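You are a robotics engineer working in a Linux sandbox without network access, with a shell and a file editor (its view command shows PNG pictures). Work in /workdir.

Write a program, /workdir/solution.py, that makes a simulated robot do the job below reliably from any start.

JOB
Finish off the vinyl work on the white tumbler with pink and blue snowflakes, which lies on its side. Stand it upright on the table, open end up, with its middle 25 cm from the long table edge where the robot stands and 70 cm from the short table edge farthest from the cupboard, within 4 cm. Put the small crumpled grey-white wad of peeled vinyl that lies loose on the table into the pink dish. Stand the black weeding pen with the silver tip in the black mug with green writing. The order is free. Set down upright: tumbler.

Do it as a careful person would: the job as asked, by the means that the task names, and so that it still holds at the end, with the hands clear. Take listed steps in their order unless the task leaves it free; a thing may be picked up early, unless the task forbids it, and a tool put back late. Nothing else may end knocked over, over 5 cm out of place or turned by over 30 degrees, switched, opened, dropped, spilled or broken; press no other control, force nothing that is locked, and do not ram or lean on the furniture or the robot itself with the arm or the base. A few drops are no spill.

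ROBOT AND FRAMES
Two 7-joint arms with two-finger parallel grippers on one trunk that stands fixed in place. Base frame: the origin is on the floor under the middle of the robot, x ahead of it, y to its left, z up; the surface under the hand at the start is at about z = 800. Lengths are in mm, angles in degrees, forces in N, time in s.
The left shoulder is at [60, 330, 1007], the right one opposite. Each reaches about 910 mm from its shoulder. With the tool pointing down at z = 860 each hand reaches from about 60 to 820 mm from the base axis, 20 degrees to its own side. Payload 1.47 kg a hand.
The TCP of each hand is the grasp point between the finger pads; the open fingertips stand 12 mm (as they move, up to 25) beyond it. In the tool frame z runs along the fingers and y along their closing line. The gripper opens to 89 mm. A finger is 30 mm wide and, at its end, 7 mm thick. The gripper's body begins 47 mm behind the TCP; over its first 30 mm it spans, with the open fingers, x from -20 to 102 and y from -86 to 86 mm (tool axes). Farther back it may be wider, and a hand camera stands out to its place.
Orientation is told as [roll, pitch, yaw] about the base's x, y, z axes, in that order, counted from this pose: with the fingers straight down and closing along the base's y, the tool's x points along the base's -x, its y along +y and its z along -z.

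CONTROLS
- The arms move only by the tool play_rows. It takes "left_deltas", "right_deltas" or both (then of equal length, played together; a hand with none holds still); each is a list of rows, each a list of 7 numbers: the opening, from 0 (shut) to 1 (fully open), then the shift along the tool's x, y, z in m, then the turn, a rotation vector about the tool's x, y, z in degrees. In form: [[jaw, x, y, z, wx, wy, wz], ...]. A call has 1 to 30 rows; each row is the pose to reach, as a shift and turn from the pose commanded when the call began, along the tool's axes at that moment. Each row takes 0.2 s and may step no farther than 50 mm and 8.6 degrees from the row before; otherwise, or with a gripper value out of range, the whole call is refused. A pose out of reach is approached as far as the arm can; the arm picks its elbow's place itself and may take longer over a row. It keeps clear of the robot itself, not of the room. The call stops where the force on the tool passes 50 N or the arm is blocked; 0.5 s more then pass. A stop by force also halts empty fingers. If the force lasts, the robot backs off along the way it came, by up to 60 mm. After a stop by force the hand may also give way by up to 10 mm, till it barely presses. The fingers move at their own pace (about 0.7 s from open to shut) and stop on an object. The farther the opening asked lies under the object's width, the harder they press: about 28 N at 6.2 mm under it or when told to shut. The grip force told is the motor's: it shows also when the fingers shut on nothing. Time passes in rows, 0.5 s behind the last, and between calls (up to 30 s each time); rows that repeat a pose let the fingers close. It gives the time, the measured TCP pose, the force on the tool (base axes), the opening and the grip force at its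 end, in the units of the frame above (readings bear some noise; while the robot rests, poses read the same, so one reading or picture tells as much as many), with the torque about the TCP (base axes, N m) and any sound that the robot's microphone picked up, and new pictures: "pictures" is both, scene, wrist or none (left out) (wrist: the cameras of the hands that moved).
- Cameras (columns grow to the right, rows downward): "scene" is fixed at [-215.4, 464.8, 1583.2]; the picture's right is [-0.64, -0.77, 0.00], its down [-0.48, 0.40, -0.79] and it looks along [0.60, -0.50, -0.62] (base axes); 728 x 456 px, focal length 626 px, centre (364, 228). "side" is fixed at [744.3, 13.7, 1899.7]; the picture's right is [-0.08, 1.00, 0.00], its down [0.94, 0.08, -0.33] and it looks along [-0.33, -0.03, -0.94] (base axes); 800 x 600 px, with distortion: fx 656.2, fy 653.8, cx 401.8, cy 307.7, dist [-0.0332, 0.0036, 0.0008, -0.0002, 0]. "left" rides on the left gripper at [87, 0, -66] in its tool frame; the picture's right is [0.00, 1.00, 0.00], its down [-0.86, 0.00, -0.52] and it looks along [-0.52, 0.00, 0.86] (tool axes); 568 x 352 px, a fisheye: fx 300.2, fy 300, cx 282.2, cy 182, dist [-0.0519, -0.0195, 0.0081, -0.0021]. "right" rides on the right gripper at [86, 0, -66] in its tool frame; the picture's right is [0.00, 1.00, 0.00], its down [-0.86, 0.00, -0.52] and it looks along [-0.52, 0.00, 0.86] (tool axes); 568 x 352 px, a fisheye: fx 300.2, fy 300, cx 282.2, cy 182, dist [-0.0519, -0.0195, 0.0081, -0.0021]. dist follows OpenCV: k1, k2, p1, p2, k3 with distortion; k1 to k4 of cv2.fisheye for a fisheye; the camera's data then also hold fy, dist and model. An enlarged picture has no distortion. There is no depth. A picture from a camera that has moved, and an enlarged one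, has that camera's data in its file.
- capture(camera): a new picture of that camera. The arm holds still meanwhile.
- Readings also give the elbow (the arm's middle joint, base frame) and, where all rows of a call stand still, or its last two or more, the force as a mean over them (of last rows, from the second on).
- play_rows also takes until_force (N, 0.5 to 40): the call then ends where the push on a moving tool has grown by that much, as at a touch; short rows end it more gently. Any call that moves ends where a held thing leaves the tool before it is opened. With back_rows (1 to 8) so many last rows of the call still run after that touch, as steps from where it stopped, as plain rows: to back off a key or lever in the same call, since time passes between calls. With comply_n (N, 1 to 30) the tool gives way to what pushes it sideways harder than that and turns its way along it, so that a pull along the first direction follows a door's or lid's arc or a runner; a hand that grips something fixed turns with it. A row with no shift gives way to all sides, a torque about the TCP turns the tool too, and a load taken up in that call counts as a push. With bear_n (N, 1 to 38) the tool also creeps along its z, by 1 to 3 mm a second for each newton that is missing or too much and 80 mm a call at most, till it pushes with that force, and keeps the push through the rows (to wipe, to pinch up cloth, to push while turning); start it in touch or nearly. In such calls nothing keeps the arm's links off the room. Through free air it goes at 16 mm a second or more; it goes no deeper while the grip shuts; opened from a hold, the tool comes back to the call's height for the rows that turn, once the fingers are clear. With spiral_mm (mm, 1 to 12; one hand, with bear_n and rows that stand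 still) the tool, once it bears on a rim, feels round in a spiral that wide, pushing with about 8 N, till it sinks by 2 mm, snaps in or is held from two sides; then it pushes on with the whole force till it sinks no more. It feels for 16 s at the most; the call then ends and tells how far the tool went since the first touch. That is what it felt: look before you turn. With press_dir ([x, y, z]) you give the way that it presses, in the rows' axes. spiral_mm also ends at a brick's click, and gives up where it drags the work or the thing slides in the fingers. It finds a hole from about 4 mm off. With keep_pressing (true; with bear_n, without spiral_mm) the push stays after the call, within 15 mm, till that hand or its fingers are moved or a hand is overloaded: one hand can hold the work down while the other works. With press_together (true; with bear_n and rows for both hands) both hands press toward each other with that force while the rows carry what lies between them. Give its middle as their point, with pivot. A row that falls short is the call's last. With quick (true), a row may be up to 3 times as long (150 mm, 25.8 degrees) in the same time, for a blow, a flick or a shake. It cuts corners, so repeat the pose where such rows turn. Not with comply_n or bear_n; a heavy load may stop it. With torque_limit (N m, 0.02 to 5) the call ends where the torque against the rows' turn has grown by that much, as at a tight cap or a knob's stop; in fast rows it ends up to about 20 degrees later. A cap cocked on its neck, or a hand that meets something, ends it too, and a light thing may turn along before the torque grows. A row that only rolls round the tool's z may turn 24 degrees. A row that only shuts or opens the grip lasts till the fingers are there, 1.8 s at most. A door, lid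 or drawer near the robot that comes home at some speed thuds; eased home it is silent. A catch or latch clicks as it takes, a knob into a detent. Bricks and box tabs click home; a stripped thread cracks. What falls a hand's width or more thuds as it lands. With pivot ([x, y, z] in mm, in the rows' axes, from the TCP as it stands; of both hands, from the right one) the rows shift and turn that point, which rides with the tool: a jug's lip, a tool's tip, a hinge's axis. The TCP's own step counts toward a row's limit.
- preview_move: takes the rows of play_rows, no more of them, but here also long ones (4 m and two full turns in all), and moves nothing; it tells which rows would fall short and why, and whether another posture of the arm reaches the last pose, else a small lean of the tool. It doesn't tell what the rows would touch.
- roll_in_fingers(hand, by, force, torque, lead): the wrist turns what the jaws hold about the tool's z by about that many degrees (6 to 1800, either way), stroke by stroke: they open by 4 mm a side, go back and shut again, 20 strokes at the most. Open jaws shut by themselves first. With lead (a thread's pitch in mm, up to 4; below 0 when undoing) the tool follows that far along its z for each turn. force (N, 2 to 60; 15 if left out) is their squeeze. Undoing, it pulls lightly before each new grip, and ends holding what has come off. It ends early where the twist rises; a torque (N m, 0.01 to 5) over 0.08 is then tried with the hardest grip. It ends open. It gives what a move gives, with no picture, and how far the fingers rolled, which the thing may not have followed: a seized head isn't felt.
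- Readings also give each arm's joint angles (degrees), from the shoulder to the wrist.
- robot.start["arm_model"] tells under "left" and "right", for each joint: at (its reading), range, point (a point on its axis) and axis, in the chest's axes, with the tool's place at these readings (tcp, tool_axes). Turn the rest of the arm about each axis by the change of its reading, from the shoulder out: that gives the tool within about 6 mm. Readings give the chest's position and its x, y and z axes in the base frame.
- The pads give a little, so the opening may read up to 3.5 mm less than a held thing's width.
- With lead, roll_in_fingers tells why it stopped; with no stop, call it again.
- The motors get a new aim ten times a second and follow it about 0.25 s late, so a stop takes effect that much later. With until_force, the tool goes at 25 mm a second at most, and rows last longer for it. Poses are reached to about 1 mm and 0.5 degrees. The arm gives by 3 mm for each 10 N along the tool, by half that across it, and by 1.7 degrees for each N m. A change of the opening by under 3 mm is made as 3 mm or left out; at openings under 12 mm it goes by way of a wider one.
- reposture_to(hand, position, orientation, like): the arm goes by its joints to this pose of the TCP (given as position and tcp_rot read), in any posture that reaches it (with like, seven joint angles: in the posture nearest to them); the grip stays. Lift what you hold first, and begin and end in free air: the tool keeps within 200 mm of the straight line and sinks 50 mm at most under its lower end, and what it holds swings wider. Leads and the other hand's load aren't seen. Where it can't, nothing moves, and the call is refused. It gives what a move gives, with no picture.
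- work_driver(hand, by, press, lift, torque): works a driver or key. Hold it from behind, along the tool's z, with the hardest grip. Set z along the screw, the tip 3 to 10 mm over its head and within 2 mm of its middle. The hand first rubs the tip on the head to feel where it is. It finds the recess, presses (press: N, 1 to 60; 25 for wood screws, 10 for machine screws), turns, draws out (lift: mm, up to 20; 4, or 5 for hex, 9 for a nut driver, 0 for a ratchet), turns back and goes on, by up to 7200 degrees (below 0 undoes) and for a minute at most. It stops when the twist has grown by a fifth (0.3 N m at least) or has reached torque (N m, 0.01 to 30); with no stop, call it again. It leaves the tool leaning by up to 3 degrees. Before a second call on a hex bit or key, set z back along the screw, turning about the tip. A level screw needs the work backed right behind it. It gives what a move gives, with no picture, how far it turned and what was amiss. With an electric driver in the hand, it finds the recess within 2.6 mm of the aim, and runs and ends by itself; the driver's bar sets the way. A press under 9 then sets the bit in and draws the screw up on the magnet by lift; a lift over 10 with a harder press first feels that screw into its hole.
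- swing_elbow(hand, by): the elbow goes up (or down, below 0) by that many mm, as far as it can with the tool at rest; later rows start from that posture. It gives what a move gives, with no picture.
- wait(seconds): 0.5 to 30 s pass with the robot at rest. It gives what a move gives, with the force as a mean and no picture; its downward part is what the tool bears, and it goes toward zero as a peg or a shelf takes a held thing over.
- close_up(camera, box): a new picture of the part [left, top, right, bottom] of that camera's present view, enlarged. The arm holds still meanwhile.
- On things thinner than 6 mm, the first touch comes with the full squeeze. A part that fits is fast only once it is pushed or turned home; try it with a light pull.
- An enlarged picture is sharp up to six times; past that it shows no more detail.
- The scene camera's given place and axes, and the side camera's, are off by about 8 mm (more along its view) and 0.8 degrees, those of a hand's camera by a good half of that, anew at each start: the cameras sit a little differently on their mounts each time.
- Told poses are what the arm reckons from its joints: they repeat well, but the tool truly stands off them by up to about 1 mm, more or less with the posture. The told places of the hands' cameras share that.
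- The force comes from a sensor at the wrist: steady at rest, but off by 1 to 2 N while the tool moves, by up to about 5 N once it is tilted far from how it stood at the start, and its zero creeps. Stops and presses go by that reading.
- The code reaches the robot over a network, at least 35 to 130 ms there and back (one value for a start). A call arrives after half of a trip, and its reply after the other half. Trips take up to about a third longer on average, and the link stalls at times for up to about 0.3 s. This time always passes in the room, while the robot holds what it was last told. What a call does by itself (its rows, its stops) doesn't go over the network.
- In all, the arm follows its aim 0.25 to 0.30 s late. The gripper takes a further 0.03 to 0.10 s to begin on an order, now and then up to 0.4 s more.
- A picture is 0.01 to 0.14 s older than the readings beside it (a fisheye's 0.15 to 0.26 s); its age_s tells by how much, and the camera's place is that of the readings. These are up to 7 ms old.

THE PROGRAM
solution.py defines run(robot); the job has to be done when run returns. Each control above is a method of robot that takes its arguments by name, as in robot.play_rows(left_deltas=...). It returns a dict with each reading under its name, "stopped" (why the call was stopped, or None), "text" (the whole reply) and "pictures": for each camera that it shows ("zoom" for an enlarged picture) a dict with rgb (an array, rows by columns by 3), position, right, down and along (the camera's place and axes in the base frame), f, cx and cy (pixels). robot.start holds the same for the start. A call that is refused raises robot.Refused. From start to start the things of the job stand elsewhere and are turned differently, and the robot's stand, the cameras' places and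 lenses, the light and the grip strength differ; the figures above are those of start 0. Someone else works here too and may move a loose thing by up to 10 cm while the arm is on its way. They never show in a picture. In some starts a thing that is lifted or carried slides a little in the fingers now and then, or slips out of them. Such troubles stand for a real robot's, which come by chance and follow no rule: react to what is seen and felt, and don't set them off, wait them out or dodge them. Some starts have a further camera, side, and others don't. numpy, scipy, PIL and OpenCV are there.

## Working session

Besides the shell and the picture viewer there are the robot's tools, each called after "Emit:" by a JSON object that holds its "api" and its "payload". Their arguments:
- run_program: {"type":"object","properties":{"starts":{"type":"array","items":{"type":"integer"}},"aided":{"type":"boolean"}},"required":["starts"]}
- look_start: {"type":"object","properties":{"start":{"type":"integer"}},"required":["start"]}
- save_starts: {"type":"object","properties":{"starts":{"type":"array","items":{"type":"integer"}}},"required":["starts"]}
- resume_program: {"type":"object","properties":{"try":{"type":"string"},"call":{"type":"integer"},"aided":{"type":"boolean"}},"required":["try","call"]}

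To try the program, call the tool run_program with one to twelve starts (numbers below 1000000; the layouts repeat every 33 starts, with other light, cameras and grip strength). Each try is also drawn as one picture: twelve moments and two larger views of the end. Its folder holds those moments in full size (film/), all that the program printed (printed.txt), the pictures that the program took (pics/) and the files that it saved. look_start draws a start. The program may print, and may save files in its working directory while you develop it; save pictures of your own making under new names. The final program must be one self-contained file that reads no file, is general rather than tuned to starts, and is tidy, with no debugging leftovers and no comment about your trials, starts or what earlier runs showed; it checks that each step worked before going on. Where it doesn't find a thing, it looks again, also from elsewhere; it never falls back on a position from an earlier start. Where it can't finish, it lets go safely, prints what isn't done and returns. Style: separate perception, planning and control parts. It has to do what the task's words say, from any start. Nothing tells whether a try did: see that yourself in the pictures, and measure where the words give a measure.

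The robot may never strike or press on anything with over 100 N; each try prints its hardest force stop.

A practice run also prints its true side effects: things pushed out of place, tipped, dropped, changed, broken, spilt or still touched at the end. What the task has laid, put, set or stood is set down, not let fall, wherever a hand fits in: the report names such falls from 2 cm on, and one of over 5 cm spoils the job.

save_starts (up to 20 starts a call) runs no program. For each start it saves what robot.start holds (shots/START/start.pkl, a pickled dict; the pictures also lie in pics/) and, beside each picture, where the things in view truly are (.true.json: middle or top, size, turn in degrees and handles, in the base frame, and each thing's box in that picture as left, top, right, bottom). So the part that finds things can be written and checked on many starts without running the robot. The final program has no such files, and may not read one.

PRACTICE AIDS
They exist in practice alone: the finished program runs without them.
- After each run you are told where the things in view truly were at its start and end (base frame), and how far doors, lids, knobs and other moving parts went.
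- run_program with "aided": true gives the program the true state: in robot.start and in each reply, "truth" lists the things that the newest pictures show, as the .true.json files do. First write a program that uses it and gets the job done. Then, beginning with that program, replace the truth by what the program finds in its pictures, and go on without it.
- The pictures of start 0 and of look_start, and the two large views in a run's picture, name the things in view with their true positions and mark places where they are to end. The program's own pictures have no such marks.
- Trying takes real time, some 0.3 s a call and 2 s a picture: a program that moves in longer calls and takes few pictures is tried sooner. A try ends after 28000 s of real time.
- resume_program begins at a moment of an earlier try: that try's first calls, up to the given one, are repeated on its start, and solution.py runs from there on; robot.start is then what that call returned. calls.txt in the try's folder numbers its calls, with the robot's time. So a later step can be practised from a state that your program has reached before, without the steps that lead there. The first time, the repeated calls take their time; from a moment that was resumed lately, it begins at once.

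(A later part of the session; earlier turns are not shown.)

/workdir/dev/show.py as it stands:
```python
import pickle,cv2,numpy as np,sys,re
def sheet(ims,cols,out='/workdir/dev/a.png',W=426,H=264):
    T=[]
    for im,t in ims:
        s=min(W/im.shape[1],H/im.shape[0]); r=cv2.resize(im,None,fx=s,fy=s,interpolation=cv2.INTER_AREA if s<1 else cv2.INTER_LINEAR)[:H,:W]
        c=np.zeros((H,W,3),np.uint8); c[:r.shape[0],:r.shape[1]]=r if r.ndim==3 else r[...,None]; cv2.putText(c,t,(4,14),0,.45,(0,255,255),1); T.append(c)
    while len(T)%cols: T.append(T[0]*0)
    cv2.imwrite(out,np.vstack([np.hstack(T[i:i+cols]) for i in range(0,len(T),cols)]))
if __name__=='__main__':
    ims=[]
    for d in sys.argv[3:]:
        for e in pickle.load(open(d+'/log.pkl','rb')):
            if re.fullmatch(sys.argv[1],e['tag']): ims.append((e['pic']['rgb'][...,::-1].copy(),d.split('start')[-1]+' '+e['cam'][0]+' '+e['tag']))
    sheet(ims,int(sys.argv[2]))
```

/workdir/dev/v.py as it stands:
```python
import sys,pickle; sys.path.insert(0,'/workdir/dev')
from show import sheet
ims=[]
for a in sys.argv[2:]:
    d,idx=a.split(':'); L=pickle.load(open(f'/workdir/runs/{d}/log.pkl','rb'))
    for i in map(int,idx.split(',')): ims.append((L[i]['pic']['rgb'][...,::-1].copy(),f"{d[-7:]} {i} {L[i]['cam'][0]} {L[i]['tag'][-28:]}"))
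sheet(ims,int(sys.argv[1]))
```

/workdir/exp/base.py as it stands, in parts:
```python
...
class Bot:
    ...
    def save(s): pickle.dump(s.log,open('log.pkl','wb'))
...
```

Emit:
{"api": "resume_program", "payload": {"try": "062_start511", "call": 138, "aided": true}}

```text
start 511: the program ran to its end; ended at 383 s after 119 calls; force stops 0; side effects: none; picture: runs/067_start511/film.png
truly, at the start (base frame, mm): snowflake tumbler middle [688.0, 113.0, 837.0], turned -112.0 degrees; craft table top [680.0, 100.0, 800.0], turned -90.0 degrees; vinyl wad middle [416.0, -9.0, 806.0], turned -23.0 degrees; scrap dish middle [581.0, -162.0, 815.0], turned -151.0 degrees; weeding pen middle [298.0, -41.0, 807.0], turned -90.0 degrees; steel mug middle [393.0, -186.0, 844.0], turned -36.0 degrees; vinyl overhang middle [592.0, 151.0, 836.0], its own corners [[587.0, 152.0, 800.0], [588.0, 152.0, 800.0], [596.0, 149.0, 800.0], [596.0, 149.0, 800.0]], 39% lying open; resin ball middle [552.0, 429.0, 823.0], turned -90.0 degrees; vinyl wad middle [568.0, -170.0, 811.0], turned -151.0 degrees
truly, at the end (base frame, mm): snowflake tumbler middle [688.0, 113.0, 837.0], turned -112.0 degrees; craft table top [680.0, 100.0, 800.0], turned -90.0 degrees; vinyl wad middle [591.0, -160.0, 810.0], turned -71.0 degrees; scrap dish middle [581.0, -162.0, 815.0], turned -151.0 degrees; weeding pen middle [369.0, -194.0, 875.0], turned -105.0 degrees; steel mug middle [387.0, -192.0, 844.0], turned -36.0 degrees; epoxy cup middle [535.0, 600.0, 831.0], turned -90.0 degrees; resin ball middle [552.0, 429.0, 823.0], turned -90.0 degrees; vinyl squeegee middle [540.0, -451.0, 805.0], turned -82.0 degrees; epoxy brush middle [515.0, 790.0, 804.0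], turned -87.0 degrees; paint brush middle [595.0, -530.0, 804.0], turned -2.0 degrees; microfibre cloth middle [593.0, -658.0, 803.0], its own corners [[516.0, -583.0, 803.0], [520.0, -730.0, 805.0], [667.0, -730.0, 804.0], [663.0, -583.0, 803.0]], 100% lying open; weeding pen button middle [359.0, -201.0, 941.0], slid to -0.0 (shut 0.0, open 5.0); eye bolt middle [600.0, 434.0, 808.0], turned 100.0 degrees
truly, parts that move: heat gun switch turns from -12 (shut) to 12 (open) degrees: -12 at the start, -12 to -12 on the way, -12 at the end; kitchen scale tare button slides from 0 (shut) to 2 (open) mm: -0 at the start, -0 to -0 on the way, -0 at the end; weeding pen button slides from 0 (shut) to 5 (open) mm: -0 at the start, -0 to -0 on the way, -0 at the end
Done: stand the weeding pen in the black mug
```

```bash
cd /workdir; cp final_v6.py solution.py; grep -A140 '=====' runs/067_start511/trace.txt | cut -c1-170 | grep -E 'pick|SETBACK|=====|carry_to|is_in_place pen|confirm|find_pen|find_mug|lower'; grep -A12 carry_to runs/067_start511/trace.txt | cut -c1-130
```

```text
===== pen
find_mug -> Mug[ 402.5 -174.5  800. ] h-144.0  
find_pen -> Rod[ 301. -116.  806.] b9 z0.00  
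pick pen -> (left Grasp P[ 326.2 -112.   826.5] x9 z0 t0 o36)  1.6s
confirm pen -> [ 0.5 -3.  -0. ]  
lower_to_touch left P[ 326.7 -115.   826.5] x9 z0 t0 -> -2.26  5.0s
carry_to_place -> Put P[ 390.7 -181.3  908.2] x-150 z-150 t80 o32.0  13.3s
lower_to_touch left P[ 390.7 -181.3  908.2] x-150 z-150 t80 -> -2.45  9.0s
find_mug -> Mug[ 396. -181.  800.] h-144.0  
is_in_place pen -> True  14.5s
carry_to_place -> Put P[ 390.7 -181.3  908.2] x-150 z-150 t80 o32.0  13.3s
  # 95 345.9 play l 13 [391.2, -181.9, 921.8] F [0.4, 0.6, -0.1] w 11.8 28.1 
     IN pen [-27.5   1.5  21.8] tilt 170 z 826.0
  # 96 350.6 play l 21 [391.3, -181.7, 905.7] F [0.4, 1.0, 0.4] w 11.8 28.1 stopped in row 20 (left hand): the force on the tool c
     IN pen [-27.3   1.5  21.9] tilt 170 z 810.0
lower_to_touch left P[ 390.7 -181.3  908.2] x-150 z-150 t80 -> -2.45  9.0s
  # 97 351.9 play l 3 [387.2, -183.9, 906.8] F [1.2, 1.1, -0.5] w 11.8 28.2 
     IN pen [-27.5   1.6  21.8] tilt 170 z 811.0
  # 98 353.4 play l 3 [387.2, -183.9, 906.8] F [0.8, 1.1, -0.3] w 15.6 0.0 
  # 99 354.7 play l 3 [387.3, -183.9, 906.8] F [0.9, 1.2, -0.3] w 19.8 0.1 
  # 100 356.2 play l 3 [387.4, -183.8, 906.8] F [1.1, 1.4, -0.2] w 31.5 0.0 
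  # 101 358.7 play l 9 [425.9, -161.6, 1004.3] F [0.3, 1.0, -0.5] w 31.5 0.1 
  # 103 362.9 play l 15 [406.8, -181.2, 1062.5] F [0.5, 0.8, 0.3] w 31.5 0.0 
```

```bash
cd /workdir; cmp solution.py final_v6.py && echo final; python3 -m py_compile solution.py
```

```text
final
```

Emit:
{"api": "run_program", "payload": {"starts": [512,513,514,515,516,517,518,519,520,521,522,523]}}

```text
start 512: the program ran to its end; ended at 366 s after 254 calls; force stops 0; side effects: none; picture: runs/068_start512/film.png
truly, at the start (base frame, mm): snowflake tumbler middle [638.0, 163.0, 837.0], turned -112.0 degrees; craft table top [630.0, 150.0, 800.0], turned -90.0 degrees; vinyl wad middle [277.0, 204.0, 806.0], turned -47.0 degrees; scrap dish middle [416.0, 33.0, 815.0], turned 46.0 degrees; weeding pen middle [248.0, 9.0, 807.0], turned -90.0 degrees; steel mug middle [469.0, -137.0, 844.0], turned 86.0 degrees; weeding pen button middle [315.0, 10.0, 806.0], slid to -0.0 (shut 0.0, open 5.0); vinyl wad middle [426.0, 44.0, 811.0], turned 46.0 degrees; vinyl overhang middle [542.0, 201.0, 836.0], its own corners [[538.0, 202.0, 800.0], [538.0, 202.0, 800.0], [546.0, 199.0, 800.0], [546.0, 199.0, 800.0]], 39% lying open; tumbler cradle middle [545.0, -270.0, 821.0], turned -90.0 degrees
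truly, at the end (base frame, mm): snowflake tumbler middle [431.0, 301.0, 903.0], turned -18.0 degrees; craft table top [630.0, 150.0, 800.0], turned -90.0 degrees; vinyl wad middle [411.0, 19.0, 810.0], turned -14.0 degrees; scrap dish middle [416.0, 33.0, 815.0], turned 46.0 degrees; weeding pen middle [482.0, -138.0, 876.0], turned -67.0 degrees; steel mug middle [469.0, -137.0, 844.0], turned 86.0 degrees; epoxy cup middle [485.0, 650.0, 831.0], turned -90.0 degrees; resin ball middle [502.0, 479.0, 823.0], turned -90.0 degrees; microfibre cloth middle [543.0, -608.0, 803.0], its own corners [[466.0, -533.0, 803.0], [470.0, -680.0, 805.0], [617.0, -680.0, 804.0], [613.0, -533.0, 803.0]], 100% lying open; eye bolt middle [550.0, 484.0, 808.0], turned 100.0 degrees; paint brush middle [545.0, -480.0, 804.0], turned -2.0 degrees; vinyl squeegee middle [490.0, -401.0, 805.0], turned -82.0 degrees; epoxy brush middle [465.0, 840.0, 804.0], turned -87.0 degrees; heat gun switch middle [639.0, 735.0, 857.0], turned to -12.0 degrees (shut -12.0, open 12.0); resin ball middle [620.0, 473.0, 826.0], turned -90.0 degrees; heat gun middle [613.0, 735.0, 827.0], turned -90.0 degrees
truly, parts that move: weeding pen button slides from 0 (shut) to 5 (open) mm: -0 at the start, -0 to -0 on the way, -0 at the end; UV lamp key slides from 0 (shut) to 2 (open) mm: -0 at the start, -0 to -0 on the way, -0 at the end; heat gun switch turns from -12 (shut) to 12 (open) degrees: -12 at the start, -12 to -12 on the way, -12 at the end; kitchen scale tare button slides from 0 (shut) to 2 (open) mm: -0 at the start, -0 to -0 on the way, -0 at the end
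Setback: the fingers did not close on the wad
Done: put the wad of vinyl into the pink dish
Done: stand the weeding pen in the black mug
Done: stand the tumbler upright at its place

start 513: the program ran to its end; ended at 348 s after 240 calls; force stops 0; side effects: none; picture: runs/068_start513/film.png
truly, at the start (base frame, mm): snowflake tumbler middle [638.0, 113.0, 837.0], turned -112.0 degrees; craft table top [630.0, 100.0, 800.0], turned -90.0 degrees; vinyl wad middle [492.0, -61.0, 806.0], turned -145.0 degrees; scrap dish middle [424.0, -178.0, 815.0], turned -60.0 degrees; weeding pen middle [248.0, -41.0, 807.0], turned -90.0 degrees; steel mug middle [241.0, -259.0, 844.0], turned -114.0 degrees; vinyl overhang middle [542.0, 151.0, 836.0], its own corners [[537.0, 152.0, 800.0], [538.0, 152.0, 800.0], [546.0, 149.0, 800.0], [546.0, 149.0, 800.0]], 39% lying open; vinyl wad middle [432.0, -191.0, 811.0], turned -60.0 degrees; resin ball middle [502.0, 429.0, 823.0], turned -90.0 degrees
truly, at the end (base frame, mm): snowflake tumbler middle [429.0, 249.0, 903.0], turned 4.0 degrees; craft table top [630.0, 100.0, 800.0], turned -90.0 degrees; vinyl wad middle [416.0, -167.0, 810.0], turned 159.0 degrees; scrap dish middle [424.0, -178.0, 815.0], turned -60.0 degrees; weeding pen middle [265.0, -299.0, 875.0], turned 75.0 degrees; steel mug middle [242.0, -262.0, 844.0], turned -115.0 degrees; epoxy cup middle [485.0, 600.0, 831.0], turned -90.0 degrees; weeding pen button middle [265.0, -310.0, 941.0], slid to -0.0 (shut 0.0, open 5.0); paint brush middle [545.0, -530.0, 804.0], turned -2.0 degrees; microfibre cloth middle [543.0, -658.0, 803.0], its own corners [[466.0, -583.0, 803.0], [470.0, -730.0, 805.0], [617.0, -730.0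, 804.0], [613.0, -583.0, 803.0]], 100% lying open; vinyl squeegee middle [490.0, -451.0, 805.0], turned -82.0 degrees; resin ball middle [502.0, 429.0, 823.0], turned -90.0 degrees; epoxy brush middle [465.0, 790.0, 804.0], turned -87.0 degrees; heat gun switch middle [639.0, 685.0, 857.0], turned to -12.0 degrees (shut -12.0, open 12.0); eye bolt middle [550.0, 434.0, 808.0], turned 100.0 degrees; heat gun middle [613.0, 685.0, 827.0], turned -90.0 degrees
truly, parts that move: UV lamp key slides from 0 (shut) to 2 (open) mm: -0 at the start, -0 to -0 on the way, -0 at the end; heat gun switch turns from -12 (shut) to 12 (open) degrees: -12 at the start, -12 to -12 on the way, -12 at the end; weeding pen button slides from 0 (shut) to 5 (open) mm: -0 at the start, -0 to -0 on the way, -0 at the end; kitchen scale tare button slides from 0 (shut) to 2 (open) mm: -0 at the start, -0 to -0 on the way, -0 at the end; UV lamp tray slides from 0 (shut) to 85 (open) mm: 0 at the start, 0 to 0 on the way, 0 at the end
Setback: the fingers did not close on the pen
Done: put the wad of vinyl into the pink dish
Done: stand the weeding pen in the black mug
Done: stand the tumbler upright at its place

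start 514: the program ran to its end; ended at 385 s after 248 calls; force stops 0; side effects: none; picture: runs/068_start514/film.png
truly, at the start (base frame, mm): snowflake tumbler middle [638.0, 63.0, 837.0], turned -112.0 degrees; vinyl wad middle [349.0, 10.0, 806.0], turned 124.0 degrees; scrap dish middle [520.0, -216.0, 815.0], turned 129.0 degrees; weeding pen middle [248.0, -91.0, 807.0], turned -90.0 degrees; steel mug middle [236.0, -374.0, 844.0], turned -126.0 degrees; vinyl overhang middle [542.0, 101.0, 836.0], its own corners [[537.0, 102.0, 800.0], [538.0, 102.0, 800.0], [546.0, 99.0, 800.0], [546.0, 99.0, 800.0]], 39% lying open; vinyl wad middle [510.0, -205.0, 811.0], turned 129.0 degrees; tumbler cradle middle [545.0, -370.0, 821.0], turned -90.0 degrees; resin ball middle [502.0, 379.0, 823.0], turned -90.0 degrees
truly, at the end (base frame, mm): snowflake tumbler middle [429.0, 200.0, 903.0], turned -12.0 degrees; craft table top [630.0, 50.0, 800.0], turned -90.0 degrees; vinyl wad middle [528.0, -232.0, 810.0], turned 146.0 degrees; scrap dish middle [520.0, -216.0, 815.0], turned 129.0 degrees; weeding pen middle [232.0, -412.0, 875.0], turned 178.0 degrees; steel mug middle [234.0, -378.0, 844.0], turned -127.0 degrees; weeding pen button middle [225.0, -424.0, 941.0], slid to -0.0 (shut 0.0, open 5.0); epoxy cup middle [485.0, 550.0, 831.0], turned -90.0 degrees; vinyl squeegee middle [490.0, -501.0, 805.0], turned -82.0 degrees; epoxy brush middle [465.0, 740.0, 804.0], turned -87.0 degrees; paint brush middle [545.0, -580.0, 804.0], turned -2.0 degrees; microfibre cloth middle [543.0, -708.0, 803.0], its own corners [[466.0, -633.0, 803.0], [470.0, -780.0, 805.0], [617.0, -780.0, 804.0], [613.0, -633.0, 803.0]], 100% lying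 open; heat gun switch middle [639.0, 635.0, 857.0], turned to -12.0 degrees (shut -12.0, open 12.0); resin ball middle [502.0, 379.0, 823.0], turned -90.0 degrees; heat gun middle [613.0, 635.0, 827.0], turned -90.0 degrees; size label middle [695.0, -412.0, 950.0], turned 0.0 degrees
truly, parts that move: UV lamp key slides from 0 (shut) to 2 (open) mm: -0 at the start, -0 to -0 on the way, -0 at the end; heat gun switch turns from -12 (shut) to 12 (open) degrees: -12 at the start, -12 to -12 on the way, -12 at the end; weeding pen button slides from 0 (shut) to 5 (open) mm: -0 at the start, -0 to -0 on the way, -0 at the end; UV lamp tray slides from 0 (shut) to 85 (open) mm: 0 at the start, 0 to 0 on the way, 0 at the end
Setback: the fingers did not close on the wad
Done: put the wad of vinyl into the pink dish
Done: stand the weeding pen in the black mug
Done: stand the tumbler upright at its place

start 515: the program ran to its end; ended at 415 s after 293 calls; force stops 0; side effects: none; picture: runs/068_start515/film.png
truly, at the start (base frame, mm): snowflake tumbler middle [638.0, 113.0, 837.0], turned -112.0 degrees; craft table top [630.0, 100.0, 800.0], turned -90.0 degrees; vinyl wad middle [371.0, 15.0, 806.0], turned -48.0 degrees; scrap dish middle [550.0, -74.0, 815.0], turned 49.0 degrees; weeding pen middle [248.0, -41.0, 807.0], turned -90.0 degrees; steel mug middle [293.0, -222.0, 844.0], turned -41.0 degrees; vinyl overhang middle [542.0, 151.0, 836.0], its own corners [[537.0, 152.0, 800.0], [538.0, 152.0, 800.0], [546.0, 149.0, 800.0], [546.0, 149.0, 800.0]], 39% lying open; vinyl wad middle [560.0, -63.0, 811.0], turned 49.0 degrees; long vinyl strip middle [603.0, 99.0, 812.0], its own corners [[644.0, 70.0, 826.0], [550.0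, 135.0, 802.0], [554.0, 139.0, 801.0], [645.0, 71.0, 821.0]], 100% lying open; tumbler cradle middle [545.0, -320.0, 821.0], turned -90.0 degrees
truly, at the end (base frame, mm): snowflake tumbler middle [429.0, 253.0, 903.0], turned 1.0 degrees; craft table top [630.0, 100.0, 800.0], turned -90.0 degrees; vinyl wad middle [545.0, -82.0, 810.0], turned -121.0 degrees; scrap dish middle [550.0, -74.0, 815.0], turned 49.0 degrees; weeding pen middle [312.0, -242.0, 876.0], turned -134.0 degrees; steel mug middle [295.0, -225.0, 844.0], turned -43.0 degrees; epoxy cup middle [485.0, 600.0, 831.0], turned -90.0 degrees; resin ball middle [502.0, 429.0, 823.0], turned -90.0 degrees; paint brush middle [545.0, -530.0, 804.0], turned -2.0 degrees; microfibre cloth middle [543.0, -658.0, 803.0], its own corners [[466.0, -583.0, 803.0], [470.0, -730.0, 805.0], [617.0, -730.0, 804.0], [613.0, -583.0, 803.0]], 100% lying open; vinyl squeegee middle [490.0, -451.0, 805.0], turned -82.0 degrees; weeding pen button middle [315.0, -250.0, 943.0], slid to -0.0 (shut 0.0, open 5.0); epoxy brush middle [465.0, 790.0, 804.0], turned -87.0 degrees; heat gun switch middle [639.0, 685.0, 857.0], turned to -12.0 degrees (shut -12.0, open 12.0); eye bolt middle [550.0, 434.0, 808.0], turned 100.0 degrees; heat gun middle [613.0, 685.0, 827.0], turned -90.0 degrees
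truly, parts that move: UV lamp key slides from 0 (shut) to 2 (open) mm: -0 at the start, -0 to -0 on the way, -0 at the end; heat gun switch turns from -12 (shut) to 12 (open) degrees: -12 at the start, -12 to -12 on the way, -12 at the end; weeding pen button slides from 0 (shut) to 5 (open) mm: -0 at the start, -0 to -0 on the way, -0 at the end; kitchen scale tare button slides from 0 (shut) to 2 (open) mm: -0 at the start, -0 to -0 on the way, -0 at the end
Setback: the wad began to roll between the fingers
Done: put the wad of vinyl into the pink dish
Done: stand the weeding pen in the black mug
Done: stand the tumbler upright at its place

start 516: the program ran to its end; ended at 445 s after 341 calls; force stops 0; side effects: none; picture: runs/068_start516/film.png
truly, at the start (base frame, mm): snowflake tumbler middle [638.0, 113.0, 837.0], turned -112.0 degrees; craft table top [630.0, 100.0, 800.0], turned -90.0 degrees; vinyl wad middle [377.0, 70.0, 806.0], turned 173.0 degrees; scrap dish middle [545.0, -89.0, 815.0], turned -8.0 degrees; weeding pen middle [248.0, -41.0, 807.0], turned -90.0 degrees; steel mug middle [222.0, -196.0, 844.0], turned -18.0 degrees; vinyl overhang middle [542.0, 151.0, 836.0], its own corners [[537.0, 152.0, 800.0], [538.0, 152.0, 800.0], [546.0, 149.0, 800.0], [546.0, 149.0, 800.0]], 39% lying open; vinyl wad middle [560.0, -91.0, 811.0], turned -8.0 degrees; tumbler cradle middle [545.0, -320.0, 821.0], turned -90.0 degrees
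truly, at the end (base frame, mm): snowflake tumbler middle [431.0, 252.0, 903.0], turned 4.0 degrees; craft table top [630.0, 100.0, 800.0], turned -90.0 degrees; vinyl wad middle [527.0, -91.0, 810.0], turned -133.0 degrees; scrap dish middle [545.0, -89.0, 815.0], turned -8.0 degrees; weeding pen middle [243.0, -209.0, 876.0], turned -135.0 degrees; steel mug middle [225.0, -198.0, 844.0], turned -19.0 degrees; epoxy cup middle [485.0, 600.0, 831.0], turned -90.0 degrees; resin ball middle [502.0, 429.0, 823.0], turned -90.0 degrees; paint brush middle [545.0, -530.0, 804.0], turned -2.0 degrees; microfibre cloth middle [543.0, -658.0, 803.0], its own corners [[466.0, -583.0, 803.0], [470.0, -730.0, 805.0], [617.0, -730.0, 804.0], [613.0, -583.0, 803.0]], 100% lying open; vinyl squeegee middle [490.0, -451.0, 805.0], turned -82.0 degrees; epoxy brush middle [465.0, 790.0, 804.0], turned -87.0 degrees; heat gun switch middle [639.0, 685.0, 857.0], turned to -12.0 degrees (shut -12.0, open 12.0); eye bolt middle [550.0, 434.0, 808.0], turned 100.0 degrees; heat gun middle [613.0, 685.0, 827.0], turned -90.0 degrees; weeding pen button middle [250.0, -220.0, 941.0], slid to -0.0 (shut 0.0, open 5.0)
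truly, parts that move: UV lamp key slides from 0 (shut) to 2 (open) mm: -0 at the start, -0 to -0 on the way, -0 at the end; heat gun switch turns from -12 (shut) to 12 (open) degrees: -12 at the start, -12 to -12 on the way, -12 at the end; weeding pen button slides from 0 (shut) to 5 (open) mm: -0 at the start, -0 to -0 on the way, -0 at the end; kitchen scale tare button slides from 0 (shut) to 2 (open) mm: -0 at the start, -0 to -0 on the way, -0 at the end
Setback: the pen slipped out of the fingers
Done: put the wad of vinyl into the pink dish
Done: stand the weeding pen in the black mug
Done: stand the tumbler upright at its place

start 517: the program ran to its end; ended at 542 s after 370 calls; force stops 0; side effects: none; picture: runs/068_start517/film.png
truly, at the start (base frame, mm): snowflake tumbler middle [638.0, 63.0, 837.0], turned -112.0 degrees; craft table top [630.0, 50.0, 800.0], turned -90.0 degrees; vinyl wad middle [370.0, -71.0, 806.0], turned -116.0 degrees; scrap dish middle [565.0, -109.0, 815.0], turned -121.0 degrees; weeding pen middle [248.0, -91.0, 807.0], turned -90.0 degrees; steel mug middle [323.0, -293.0, 844.0], turned -4.0 degrees; vinyl overhang middle [542.0, 101.0, 836.0], its own corners [[537.0, 102.0, 800.0], [538.0, 102.0, 800.0], [546.0, 99.0, 800.0], [546.0, 99.0, 800.0]], 39% lying open; vinyl wad middle [558.0, -122.0, 811.0], turned -121.0 degrees; tumbler cradle middle [545.0, -370.0, 821.0], turned -90.0 degrees
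truly, at the end (base frame, mm): snowflake tumbler middle [426.0, 199.0, 903.0], turned -58.0 degrees; craft table top [630.0, 50.0, 800.0], turned -90.0 degrees; vinyl wad middle [573.0, -93.0, 810.0], turned 138.0 degrees; scrap dish middle [565.0, -109.0, 815.0], turned -121.0 degrees; weeding pen middle [314.0, -310.0, 875.0], turned 60.0 degrees; steel mug middle [322.0, -296.0, 844.0], turned -3.0 degrees; weeding pen button middle [309.0, -320.0, 941.0], slid to -0.0 (shut 0.0, open 5.0); epoxy cup middle [485.0, 550.0, 831.0], turned -90.0 degrees; vinyl squeegee middle [490.0, -501.0, 805.0], turned -82.0 degrees; epoxy brush middle [465.0, 740.0, 804.0], turned -87.0 degrees; paint brush middle [545.0, -580.0, 804.0], turned -2.0 degrees; microfibre cloth middle [543.0, -708.0, 803.0], its own corners [[466.0, -633.0, 803.0], [470.0, -780.0, 805.0], [617.0, -780.0, 804.0], [613.0, -633.0, 803.0]], 100% lying open; heat gun switch middle [639.0, 635.0, 857.0], turned to -12.0 degrees (shut -12.0, open 12.0); resin ball middle [502.0, 379.0, 823.0], turned -90.0 degrees; heat gun middle [613.0, 635.0, 827.0], turned -90.0 degrees; size label middle [695.0, -412.0, 950.0], turned 0.0 degrees
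truly, parts that move: heat gun switch turns from -12 (shut) to 12 (open) degrees: -12 at the start, -12 to -12 on the way, -12 at the end; weeding pen button slides from 0 (shut) to 5 (open) mm: -0 at the start, -0 to -0 on the way, -0 at the end; kitchen scale tare button slides from 0 (shut) to 2 (open) mm: -0 at the start, -0 to -0 on the way, -0 at the end
Setback: the wad slipped out of the fingers
Setback: the pen slipped out of the fingers
Setback: the tumbler slipped out of the fingers
Done: put the wad of vinyl into the pink dish
Done: stand the weeding pen in the black mug
Done: stand the tumbler upright at its place

start 518: the program ran to its end; ended at 327 s after 218 calls; force stops 0; side effects: none; picture: runs/068_start518/film.png
truly, at the start (base frame, mm): snowflake tumbler middle [638.0, 163.0, 837.0], turned -111.0 degrees; craft table top [630.0, 150.0, 800.0], turned -90.0 degrees; vinyl wad middle [498.0, 139.0, 806.0], turned -122.0 degrees; scrap dish middle [504.0, -113.0, 815.0], turned 23.0 degrees; weeding pen middle [248.0, 9.0, 807.0], turned -90.0 degrees; steel mug middle [259.0, -162.0, 844.0], turned 143.0 degrees; vinyl wad middle [518.0, -107.0, 811.0], turned 23.0 degrees; vinyl overhang middle [542.0, 201.0, 836.0], its own corners [[537.0, 202.0, 800.0], [537.0, 202.0, 800.0], [546.0, 199.0, 800.0], [546.0, 199.0, 800.0]], 39% lying open; tumbler cradle middle [545.0, -270.0, 821.0], turned -90.0 degrees
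truly, at the end (base frame, mm): snowflake tumbler middle [430.0, 298.0, 903.0], turned 0.0 degrees; craft table top [630.0, 150.0, 800.0], turned -90.0 degrees; vinyl wad middle [493.0, -120.0, 810.0], turned -97.0 degrees; scrap dish middle [504.0, -113.0, 815.0], turned 23.0 degrees; weeding pen middle [270.0, -200.0, 875.0], turned -108.0 degrees; steel mug middle [260.0, -166.0, 844.0], turned 146.0 degrees; epoxy cup middle [485.0, 650.0, 831.0], turned -90.0 degrees; resin ball middle [502.0, 479.0, 823.0], turned -90.0 degrees; microfibre cloth middle [543.0, -607.0, 803.0], its own corners [[466.0, -533.0, 803.0], [470.0, -680.0, 805.0], [617.0, -680.0, 804.0], [613.0, -533.0, 803.0]], 100% lying open; long vinyl strip middle [453.0, 324.0, 877.0], its own corners [[465.0, 310.0, 925.0], [440.0, 334.0, 814.0], [435.0, 335.0, 816.0], [463.0, 315.0, 927.0]], 23% lying open; eye bolt middle [550.0, 484.0, 808.0], turned 100.0 degrees; paint brush middle [545.0, -480.0, 804.0], turned -2.0 degrees; vinyl squeegee middle [490.0, -401.0, 805.0], turned -82.0 degrees; epoxy brush middle [465.0, 840.0, 804.0], turned -87.0 degrees; heat gun switch middle [639.0, 735.0, 857.0], turned to -12.0 degrees (shut -12.0, open 12.0); resin ball middle [620.0, 473.0, 826.0], turned -90.0 degrees
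truly, parts that move: weeding pen button slides from 0 (shut) to 5 (open) mm: -0 at the start, -0 to -0 on the way, -0 at the end; UV lamp key slides from 0 (shut) to 2 (open) mm: -0 at the start, -0 to -0 on the way, -0 at the end; heat gun switch turns from -12 (shut) to 12 (open) degrees: -12 at the start, -12 to -12 on the way, -12 at the end; kitchen scale tare button slides from 0 (shut) to 2 (open) mm: -0 at the start, -0 to -0 on the way, -0 at the end
Done: put the wad of vinyl into the pink dish
Done: stand the weeding pen in the black mug
Done: stand the tumbler upright at its place

start 519: the program ran to its end; ended at 546 s after 376 calls; force stops 0; side effects: none; picture: runs/068_start519/film.png
truly, at the start (base frame, mm): snowflake tumbler middle [638.0, 113.0, 837.0], turned -111.0 degrees; craft table top [630.0, 100.0, 800.0], turned -90.0 degrees; vinyl wad middle [279.0, 255.0, 806.0], turned 153.0 degrees; scrap dish middle [573.0, -74.0, 815.0], turned -137.0 degrees; weeding pen middle [248.0, -41.0, 807.0], turned -90.0 degrees; steel mug middle [336.0, -250.0, 844.0], turned -168.0 degrees; vinyl wad middle [562.0, -84.0, 811.0], turned -137.0 degrees; vinyl overhang middle [542.0, 151.0, 836.0], its own corners [[537.0, 152.0, 800.0], [537.0, 152.0, 800.0], [546.0, 149.0, 800.0], [546.0, 149.0, 800.0]], 39% lying open; tumbler cradle middle [545.0, -320.0, 821.0], turned -90.0 degrees; resin ball middle [502.0, 429.0, 823.0], turned -90.0 degrees; blank tumbler middle [695.0, -325.0, 902.0], turned -90.0 degrees; vinyl squeegee middle [490.0, -451.0, 805.0], turned -82.0 degrees
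truly, at the end (base frame, mm): snowflake tumbler middle [430.0, 251.0, 902.0], turned -26.0 degrees; craft table top [630.0, 100.0, 800.0], turned -90.0 degrees; vinyl wad middle [579.0, -65.0, 810.0], turned 115.0 degrees; scrap dish middle [573.0, -74.0, 815.0], turned -137.0 degrees; weeding pen middle [345.0, -298.0, 875.0], turned -38.0 degrees; steel mug middle [336.0, -251.0, 844.0], turned -168.0 degrees; epoxy cup middle [485.0, 600.0, 831.0], turned -90.0 degrees; weeding pen button middle [350.0, -310.0, 941.0], slid to -0.0 (shut 0.0, open 5.0); resin ball middle [502.0, 429.0, 823.0], turned -90.0 degrees; paint brush middle [545.0, -530.0, 804.0], turned -2.0 degrees; microfibre cloth middle [543.0, -657.0, 803.0], its own corners [[466.0, -583.0, 803.0], [470.0, -730.0, 805.0], [617.0, -730.0, 804.0], [613.0, -583.0, 803.0]], 100% lying open; vinyl squeegee middle [490.0, -451.0, 805.0], turned -82.0 degrees; epoxy brush middle [465.0, 790.0, 804.0], turned -87.0 degrees; heat gun switch middle [639.0, 685.0, 857.0], turned to -12.0 degrees (shut -12.0, open 12.0); eye bolt middle [550.0, 434.0, 808.0], turned 100.0 degrees; heat gun middle [613.0, 685.0, 827.0], turned -90.0 degrees
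truly, parts that move: UV lamp key slides from 0 (shut) to 2 (open) mm: -0 at the start, -0 to -0 on the way, -0 at the end; heat gun switch turns from -12 (shut) to 12 (open) degrees: -12 at the start, -12 to -12 on the way, -12 at the end; weeding pen button slides from 0 (shut) to 5 (open) mm: -0 at the start, -0 to -0 on the way, -0 at the end; kitchen scale tare button slides from 0 (shut) to 2 (open) mm: -0 at the start, -0 to -0 on the way, -0 at the end
Setback: the fingers did not close on the pen
Setback: the pen slipped out of the fingers
Setback: the tumbler slipped out of the fingers
Setback: the tumbler slipped out of the fingers
Done: put the wad of vinyl into the pink dish
Done: stand the weeding pen in the black mug
Done: stand the tumbler upright at its place

start 520: the program ran to its end; ended at 456 s after 318 calls; force stops 0; side effects: none; picture: runs/068_start520/film.png
truly, at the start (base frame, mm): snowflake tumbler middle [688.0, 163.0, 837.0], turned -112.0 degrees; craft table top [680.0, 150.0, 800.0], turned -90.0 degrees; vinyl wad middle [414.0, 91.0, 806.0], turned 38.0 degrees; scrap dish middle [525.0, -121.0, 815.0], turned -130.0 degrees; weeding pen middle [298.0, 9.0, 807.0], turned -90.0 degrees; steel mug middle [346.0, -230.0, 844.0], turned -2.0 degrees; vinyl overhang middle [592.0, 201.0, 836.0], its own corners [[588.0, 202.0, 800.0], [588.0, 202.0, 800.0], [596.0, 199.0, 800.0], [596.0, 199.0, 800.0]], 39% lying open; weeding pen button middle [365.0, 10.0, 806.0], slid to -0.0 (shut 0.0, open 5.0); vinyl wad middle [516.0, -133.0, 811.0], turned -130.0 degrees; resin ball middle [552.0, 479.0, 823.0], turned -90.0 degrees
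truly, at the end (base frame, mm): snowflake tumbler middle [480.0, 300.0, 903.0], turned 17.0 degrees; craft table top [680.0, 150.0, 800.0], turned -90.0 degrees; vinyl wad middle [534.0, -107.0, 810.0], turned -66.0 degrees; scrap dish middle [525.0, -121.0, 815.0], turned -130.0 degrees; weeding pen middle [319.0, -230.0, 875.0], turned -103.0 degrees; steel mug middle [345.0, -230.0, 844.0], turned -2.0 degrees; epoxy cup middle [535.0, 650.0, 831.0], turned -90.0 degrees; resin ball middle [552.0, 479.0, 823.0], turned -90.0 degrees; weeding pen button middle [309.0, -237.0, 941.0], slid to -0.0 (shut 0.0, open 5.0); microfibre cloth middle [593.0, -608.0, 803.0], its own corners [[516.0, -533.0, 803.0], [520.0, -680.0, 805.0], [667.0, -680.0, 804.0], [663.0, -533.0, 803.0]], 100% lying open; eye bolt middle [600.0, 484.0, 808.0], turned 100.0 degrees; paint brush middle [595.0, -480.0, 804.0], turned -2.0 degrees; vinyl squeegee middle [540.0, -401.0, 805.0], turned -82.0 degrees; epoxy brush middle [515.0, 840.0, 804.0], turned -87.0 degrees
truly, parts that move: weeding pen button slides from 0 (shut) to 5 (open) mm: -0 at the start, -0 to -0 on the way, -0 at the end; UV lamp key slides from 0 (shut) to 2 (open) mm: -0 at the start, -0 to -0 on the way, -0 at the end; heat gun switch turns from -12 (shut) to 12 (open) degrees: -12 at the start, -12 to -12 on the way, -12 at the end; kitchen scale tare button slides from 0 (shut) to 2 (open) mm: -0 at the start, -0 to -0 on the way, -0 at the end
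Setback: the fingers did not close on the pen
Setback: the tumbler slipped out of the fingers
Done: put the wad of vinyl into the pink dish
Done: stand the weeding pen in the black mug
Done: stand the tumbler upright at its place

start 521: the program ran to its end; ended at 324 s after 211 calls; force stops 0; side effects: none; picture: runs/068_start521/film.png
truly, at the start (base frame, mm): snowflake tumbler middle [638.0, 163.0, 837.0], turned -111.0 degrees; craft table top [630.0, 150.0, 800.0], turned -90.0 degrees; vinyl wad middle [309.0, -84.0, 806.0], turned 150.0 degrees; scrap dish middle [388.0, 96.0, 815.0], turned -2.0 degrees; weeding pen middle [248.0, 9.0, 807.0], turned -90.0 degrees; steel mug middle [298.0, -232.0, 844.0], turned -165.0 degrees; vinyl wad middle [403.0, 96.0, 811.0], turned -2.0 degrees; tumbler cradle middle [545.0, -270.0, 821.0], turned -90.0 degrees; vinyl overhang middle [542.0, 201.0, 836.0], its own corners [[537.0, 202.0, 800.0], [537.0, 202.0, 800.0], [546.0, 199.0, 800.0], [546.0, 199.0, 800.0]], 39% lying open
truly, at the end (base frame, mm): snowflake tumbler middle [431.0, 299.0, 903.0], turned 4.0 degrees; craft table top [630.0, 150.0, 800.0], turned -90.0 degrees; vinyl wad middle [372.0, 96.0, 810.0], turned 67.0 degrees; scrap dish middle [388.0, 96.0, 815.0], turned -2.0 degrees; weeding pen middle [308.0, -281.0, 876.0], turned -149.0 degrees; steel mug middle [299.0, -236.0, 844.0], turned -166.0 degrees; epoxy cup middle [485.0, 650.0, 831.0], turned -90.0 degrees; weeding pen button middle [312.0, -293.0, 941.0], slid to -0.0 (shut 0.0, open 5.0); resin ball middle [502.0, 479.0, 823.0], turned -90.0 degrees; short vinyl strip middle [404.0, 321.0, 872.0], its own corners [[394.0, 299.0, 817.0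], [417.0, 334.0, 929.0], [422.0, 335.0, 927.0], [394.0, 305.0, 815.0]], 26% lying open; microfibre cloth middle [543.0, -607.0, 803.0], its own corners [[466.0, -533.0, 803.0], [470.0, -680.0, 805.0], [617.0, -680.0, 804.0], [613.0, -533.0, 803.0]], 100% lying open; long vinyl strip middle [453.0, 327.0, 876.0], its own corners [[466.0, 315.0, 925.0], [438.0, 335.0, 814.0], [433.0, 336.0, 816.0], [465.0, 320.0, 926.0]], 30% lying open; eye bolt middle [550.0, 484.0, 808.0], turned 100.0 degrees; paint brush middle [545.0, -480.0, 804.0], turned -2.0 degrees; vinyl squeegee middle [490.0, -401.0, 805.0], turned -82.0 degrees; epoxy brush middle [465.0, 840.0, 804.0], turned -87.0 degrees
truly, parts that move: weeding pen button slides from 0 (shut) to 5 (open) mm: -0 at the start, -0 to -0 on the way, -0 at the end; UV lamp key slides from 0 (shut) to 2 (open) mm: -0 at the start, -0 to -0 on the way, -0 at the end; heat gun switch turns from -12 (shut) to 12 (open) degrees: -12 at the start, -12 to -12 on the way, -12 at the end; kitchen scale tare button slides from 0 (shut) to 2 (open) mm: -0 at the start, -0 to -0 on the way, -0 at the end
Done: put the wad of vinyl into the pink dish
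Done: stand the weeding pen in the black mug
Done: stand the tumbler upright at its place

start 522: the program ran to its end; ended at 319 s after 215 calls; force stops 0; side effects: none; picture: runs/068_start522/film.png
truly, at the start (base frame, mm): snowflake tumbler middle [688.0, 163.0, 837.0], turned -112.0 degrees; craft table top [680.0, 150.0, 800.0], turned -90.0 degrees; vinyl wad middle [296.0, -60.0, 806.0], turned -163.0 degrees; scrap dish middle [425.0, 115.0, 815.0], turned -67.0 degrees; weeding pen middle [298.0, 9.0, 807.0], turned -90.0 degrees; steel mug middle [422.0, -236.0, 844.0], turned -59.0 degrees; vinyl wad middle [431.0, 101.0, 811.0], turned -67.0 degrees; tumbler cradle middle [595.0, -270.0, 821.0], turned -90.0 degrees; vinyl overhang middle [592.0, 201.0, 836.0], its own corners [[588.0, 202.0, 800.0], [588.0, 202.0, 800.0], [596.0, 199.0, 800.0], [596.0, 199.0, 800.0]], 39% lying open
truly, at the end (base frame, mm): snowflake tumbler middle [480.0, 299.0, 903.0], turned -16.0 degrees; craft table top [680.0, 150.0, 800.0], turned -90.0 degrees; vinyl wad middle [416.0, 127.0, 810.0], turned -152.0 degrees; scrap dish middle [425.0, 115.0, 815.0], turned -67.0 degrees; weeding pen middle [468.0, -234.0, 875.0], turned -68.0 degrees; steel mug middle [426.0, -237.0, 844.0], turned -58.0 degrees; epoxy cup middle [535.0, 650.0, 831.0], turned -90.0 degrees; resin ball middle [552.0, 479.0, 823.0], turned -90.0 degrees; microfibre cloth middle [593.0, -608.0, 803.0], its own corners [[516.0, -533.0, 803.0], [520.0, -680.0, 805.0], [667.0, -680.0, 804.0], [663.0, -533.0, 803.0]], 100% lying open; paint brush middle [595.0, -480.0, 804.0], turned -2.0 degrees; eye bolt middle [600.0, 484.0, 808.0], turned 100.0 degrees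; weeding pen button middle [482.0, -237.0, 941.0], slid to -0.0 (shut 0.0, open 5.0); vinyl squeegee middle [540.0, -401.0, 805.0], turned -82.0 degrees; epoxy brush middle [515.0, 840.0, 804.0], turned -87.0 degrees
truly, parts that move: weeding pen button slides from 0 (shut) to 5 (open) mm: -0 at the start, -0 to -0 on the way, -0 at the end; UV lamp key slides from 0 (shut) to 2 (open) mm: -0 at the start, -0 to -0 on the way, -0 at the end; heat gun switch turns from -12 (shut) to 12 (open) degrees: -12 at the start, -12 to -12 on the way, -12 at the end; kitchen scale tare button slides from 0 (shut) to 2 (open) mm: -0 at the start, -0 to -0 on the way, -0 at the end
Done: put the wad of vinyl into the pink dish
Done: stand the weeding pen in the black mug
Done: stand the tumbler upright at its place

start 523: the program ran to its end; ended at 314 s after 216 calls; force stops 0; side effects: none; picture: runs/068_start523/film.png
truly, at the start (base frame, mm): snowflake tumbler middle [638.0, 113.0, 837.0], turned -112.0 degrees; craft table top [630.0, 100.0, 800.0], turned -90.0 degrees; vinyl wad middle [202.0, 65.0, 806.0], turned 166.0 degrees; scrap dish middle [437.0, -41.0, 815.0], turned 129.0 degrees; weeding pen middle [248.0, -41.0, 807.0], turned -90.0 degrees; steel mug middle [235.0, -292.0, 844.0], turned 28.0 degrees; vinyl overhang middle [542.0, 151.0, 836.0], its own corners [[537.0, 152.0, 800.0], [538.0, 152.0, 800.0], [546.0, 149.0, 800.0], [546.0, 149.0, 800.0]], 39% lying open; vinyl wad middle [427.0, -30.0, 811.0], turned 129.0 degrees; weeding pen button middle [315.0, -40.0, 806.0], slid to -0.0 (shut 0.0, open 5.0); tumbler cradle middle [545.0, -320.0, 821.0], turned -90.0 degrees; resin ball middle [502.0, 429.0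, 823.0], turned -90.0 degrees
truly, at the end (base frame, mm): snowflake tumbler middle [429.0, 250.0, 902.0], turned 5.0 degrees; craft table top [630.0, 100.0, 800.0], turned -90.0 degrees; vinyl wad middle [442.0, -48.0, 810.0], turned 166.0 degrees; scrap dish middle [437.0, -41.0, 815.0], turned 129.0 degrees; weeding pen middle [224.0, -309.0, 875.0], turned -154.0 degrees; steel mug middle [234.0, -296.0, 844.0], turned 28.0 degrees; epoxy cup middle [485.0, 600.0, 831.0], turned -90.0 degrees; weeding pen button middle [224.0, -327.0, 939.0], slid to -0.0 (shut 0.0, open 5.0); resin ball middle [502.0, 429.0, 823.0], turned -90.0 degrees; paint brush middle [545.0, -530.0, 804.0], turned -2.0 degrees; microfibre cloth middle [543.0, -658.0, 803.0], its own corners [[466.0, -583.0, 803.0], [470.0, -730.0, 805.0], [617.0, -730.0, 804.0], [613.0, -583.0, 803.0]], 100% lying open; vinyl squeegee middle [490.0, -451.0, 805.0], turned -82.0 degrees; epoxy brush middle [465.0, 790.0, 804.0], turned -87.0 degrees; heat gun switch middle [639.0, 685.0, 857.0], turned to -12.0 degrees (shut -12.0, open 12.0); eye bolt middle [550.0, 434.0, 808.0], turned 100.0 degrees; heat gun middle [613.0, 685.0, 827.0], turned -90.0 degrees
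truly, parts that move: weeding pen button slides from 0 (shut) to 5 (open) mm: -0 at the start, -0 to -0 on the way, -0 at the end; UV lamp key slides from 0 (shut) to 2 (open) mm: -0 at the start, -0 to -0 on the way, -0 at the end; heat gun switch turns from -12 (shut) to 12 (open) degrees: -12 at the start, -12 to -12 on the way, -12 at the end; kitchen scale tare button slides from 0 (shut) to 2 (open) mm: -0 at the start, -0 to -0 on the way, -0 at the end
Done: put the wad of vinyl into the pink dish
Done: stand the weeding pen in the black mug
Done: stand the tumbler upright at its place
```

```bash
cd /workdir; python3 - <<'E'
from PIL import Image, ImageDraw
import glob
W=Image.new('RGB',(4*480,3*300))
for i,s in enumerate(range(512,524)):
    f=sorted(glob.glob(f'runs/068_start{s}/film/*.png'))[-1]
    im=Image.open(f).convert('RGB').resize((480,300),Image.LANCZOS); ImageDraw.Draw(im).text((4,4),str(s),fill='yellow'); W.paste(im,(480*(i%4),300*(i//4)))
W.save('dev/a.png')
E
cmp solution.py runs/068_start523/solution.py && echo same-as-tested; grep -n '#' solution.py | grep -v -- '# ---' | cut -c1-150
```

```text
same-as-tested
19:# The job.
24:# The things.
27:TUMBLER_WRAP = 213.0  # with the vinyl that stands over its bottom
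33:# The part of the room that is mapped, and the part in which the things are looked for.
38:# The hand.
46:# Geometry
142:# What is known of the table and the things on it
290:    wad_rolls_at: float = None  # the yaw of a pinch under which the wad began to roll
327:# Perception: pictures and maps
529:# Perception: the table and the cameras' mounts
652:# Perception: dish, mug and wad
900:# Perception: pen and tumbler
1084:# Perception: the other things on the table
1149:# Perception: things at the hand and in their places
1268:    black = ndimage.grey_closing(black, (1, int(5.0 / step) + 1))  # bridges the glint along it
1304:# Planning: the arm and the room
1376:        joints[3] = max(joints[3], 30.0)  # an outstretched elbow bends the usual way
1457:# Planning: grasps, set-downs and the ways between them
1460:HOVER = 65.0  # how far back the fingers wait over a small thing
1461:NUDGE = 20.0  # how far the dish is slid off a wad that lies under its rim
1676:    TRAVEL_HEIGHT = 295.0  # of the hand's lowest part over the table
1681:        self.failed = []  # (side, pose) of grasps and set-downs that came to nothing
1880:# Control
2035:# The job: looking
2041:# To look at a thing: the camera's distance, how far around it to enlarge, the tool's tilts.
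2047:# Places of the left camera (x, y, height over the table, yaw, tilt); the right one mirrors them.
2136:        if scene.mug and scene.pen:  # a pen beside the mug passes for its handle till it is known
2309:# The job: doing
```

View /workdir/dev/a.png

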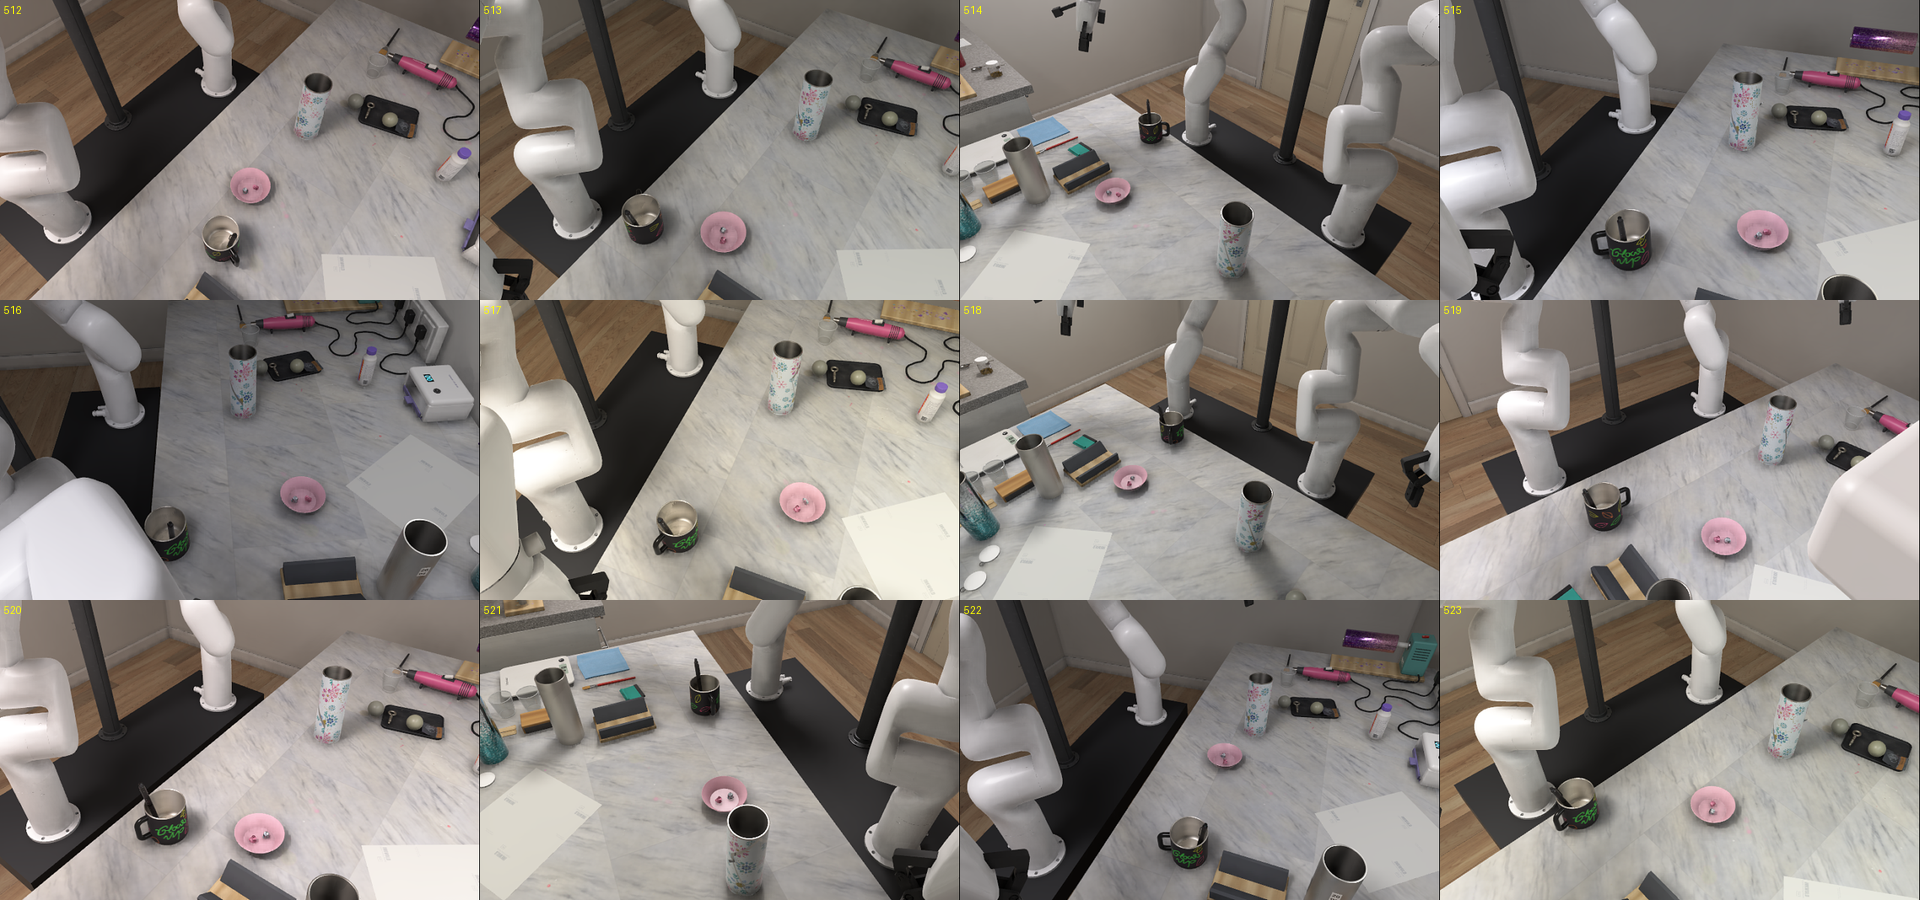

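```bash
cd /workdir; for v in 1 2 3 4 5 6; do n=0; bad=""; for d in runs/*/; do if cmp -s $d/solution.py final_v$v.py; then n=$((n+1)); grep -q 'NOT done' $d/printed.txt && bad="$bad $(basename $d)"; fi; done; echo v$v $n $bad; done; cat runs/068_*/printed.txt | sort | uniq -c; cmp solution.py final_v6.py && echo final-in-place
```

```text
v1 12
v2 0
v3 12 050_start342
v4 12 056_start410
v5 12
v6 12
     12 Done: put the wad of vinyl into the pink dish
     12 Done: stand the tumbler upright at its place
     12 Done: stand the weeding pen in the black mug
      3 Setback: the fingers did not close on the pen
      2 Setback: the fingers did not close on the wad
      3 Setback: the pen slipped out of the fingers
      4 Setback: the tumbler slipped out of the fingers
      1 Setback: the wad began to roll between the fingers
      1 Setback: the wad slipped out of the fingers
final-in-place
```

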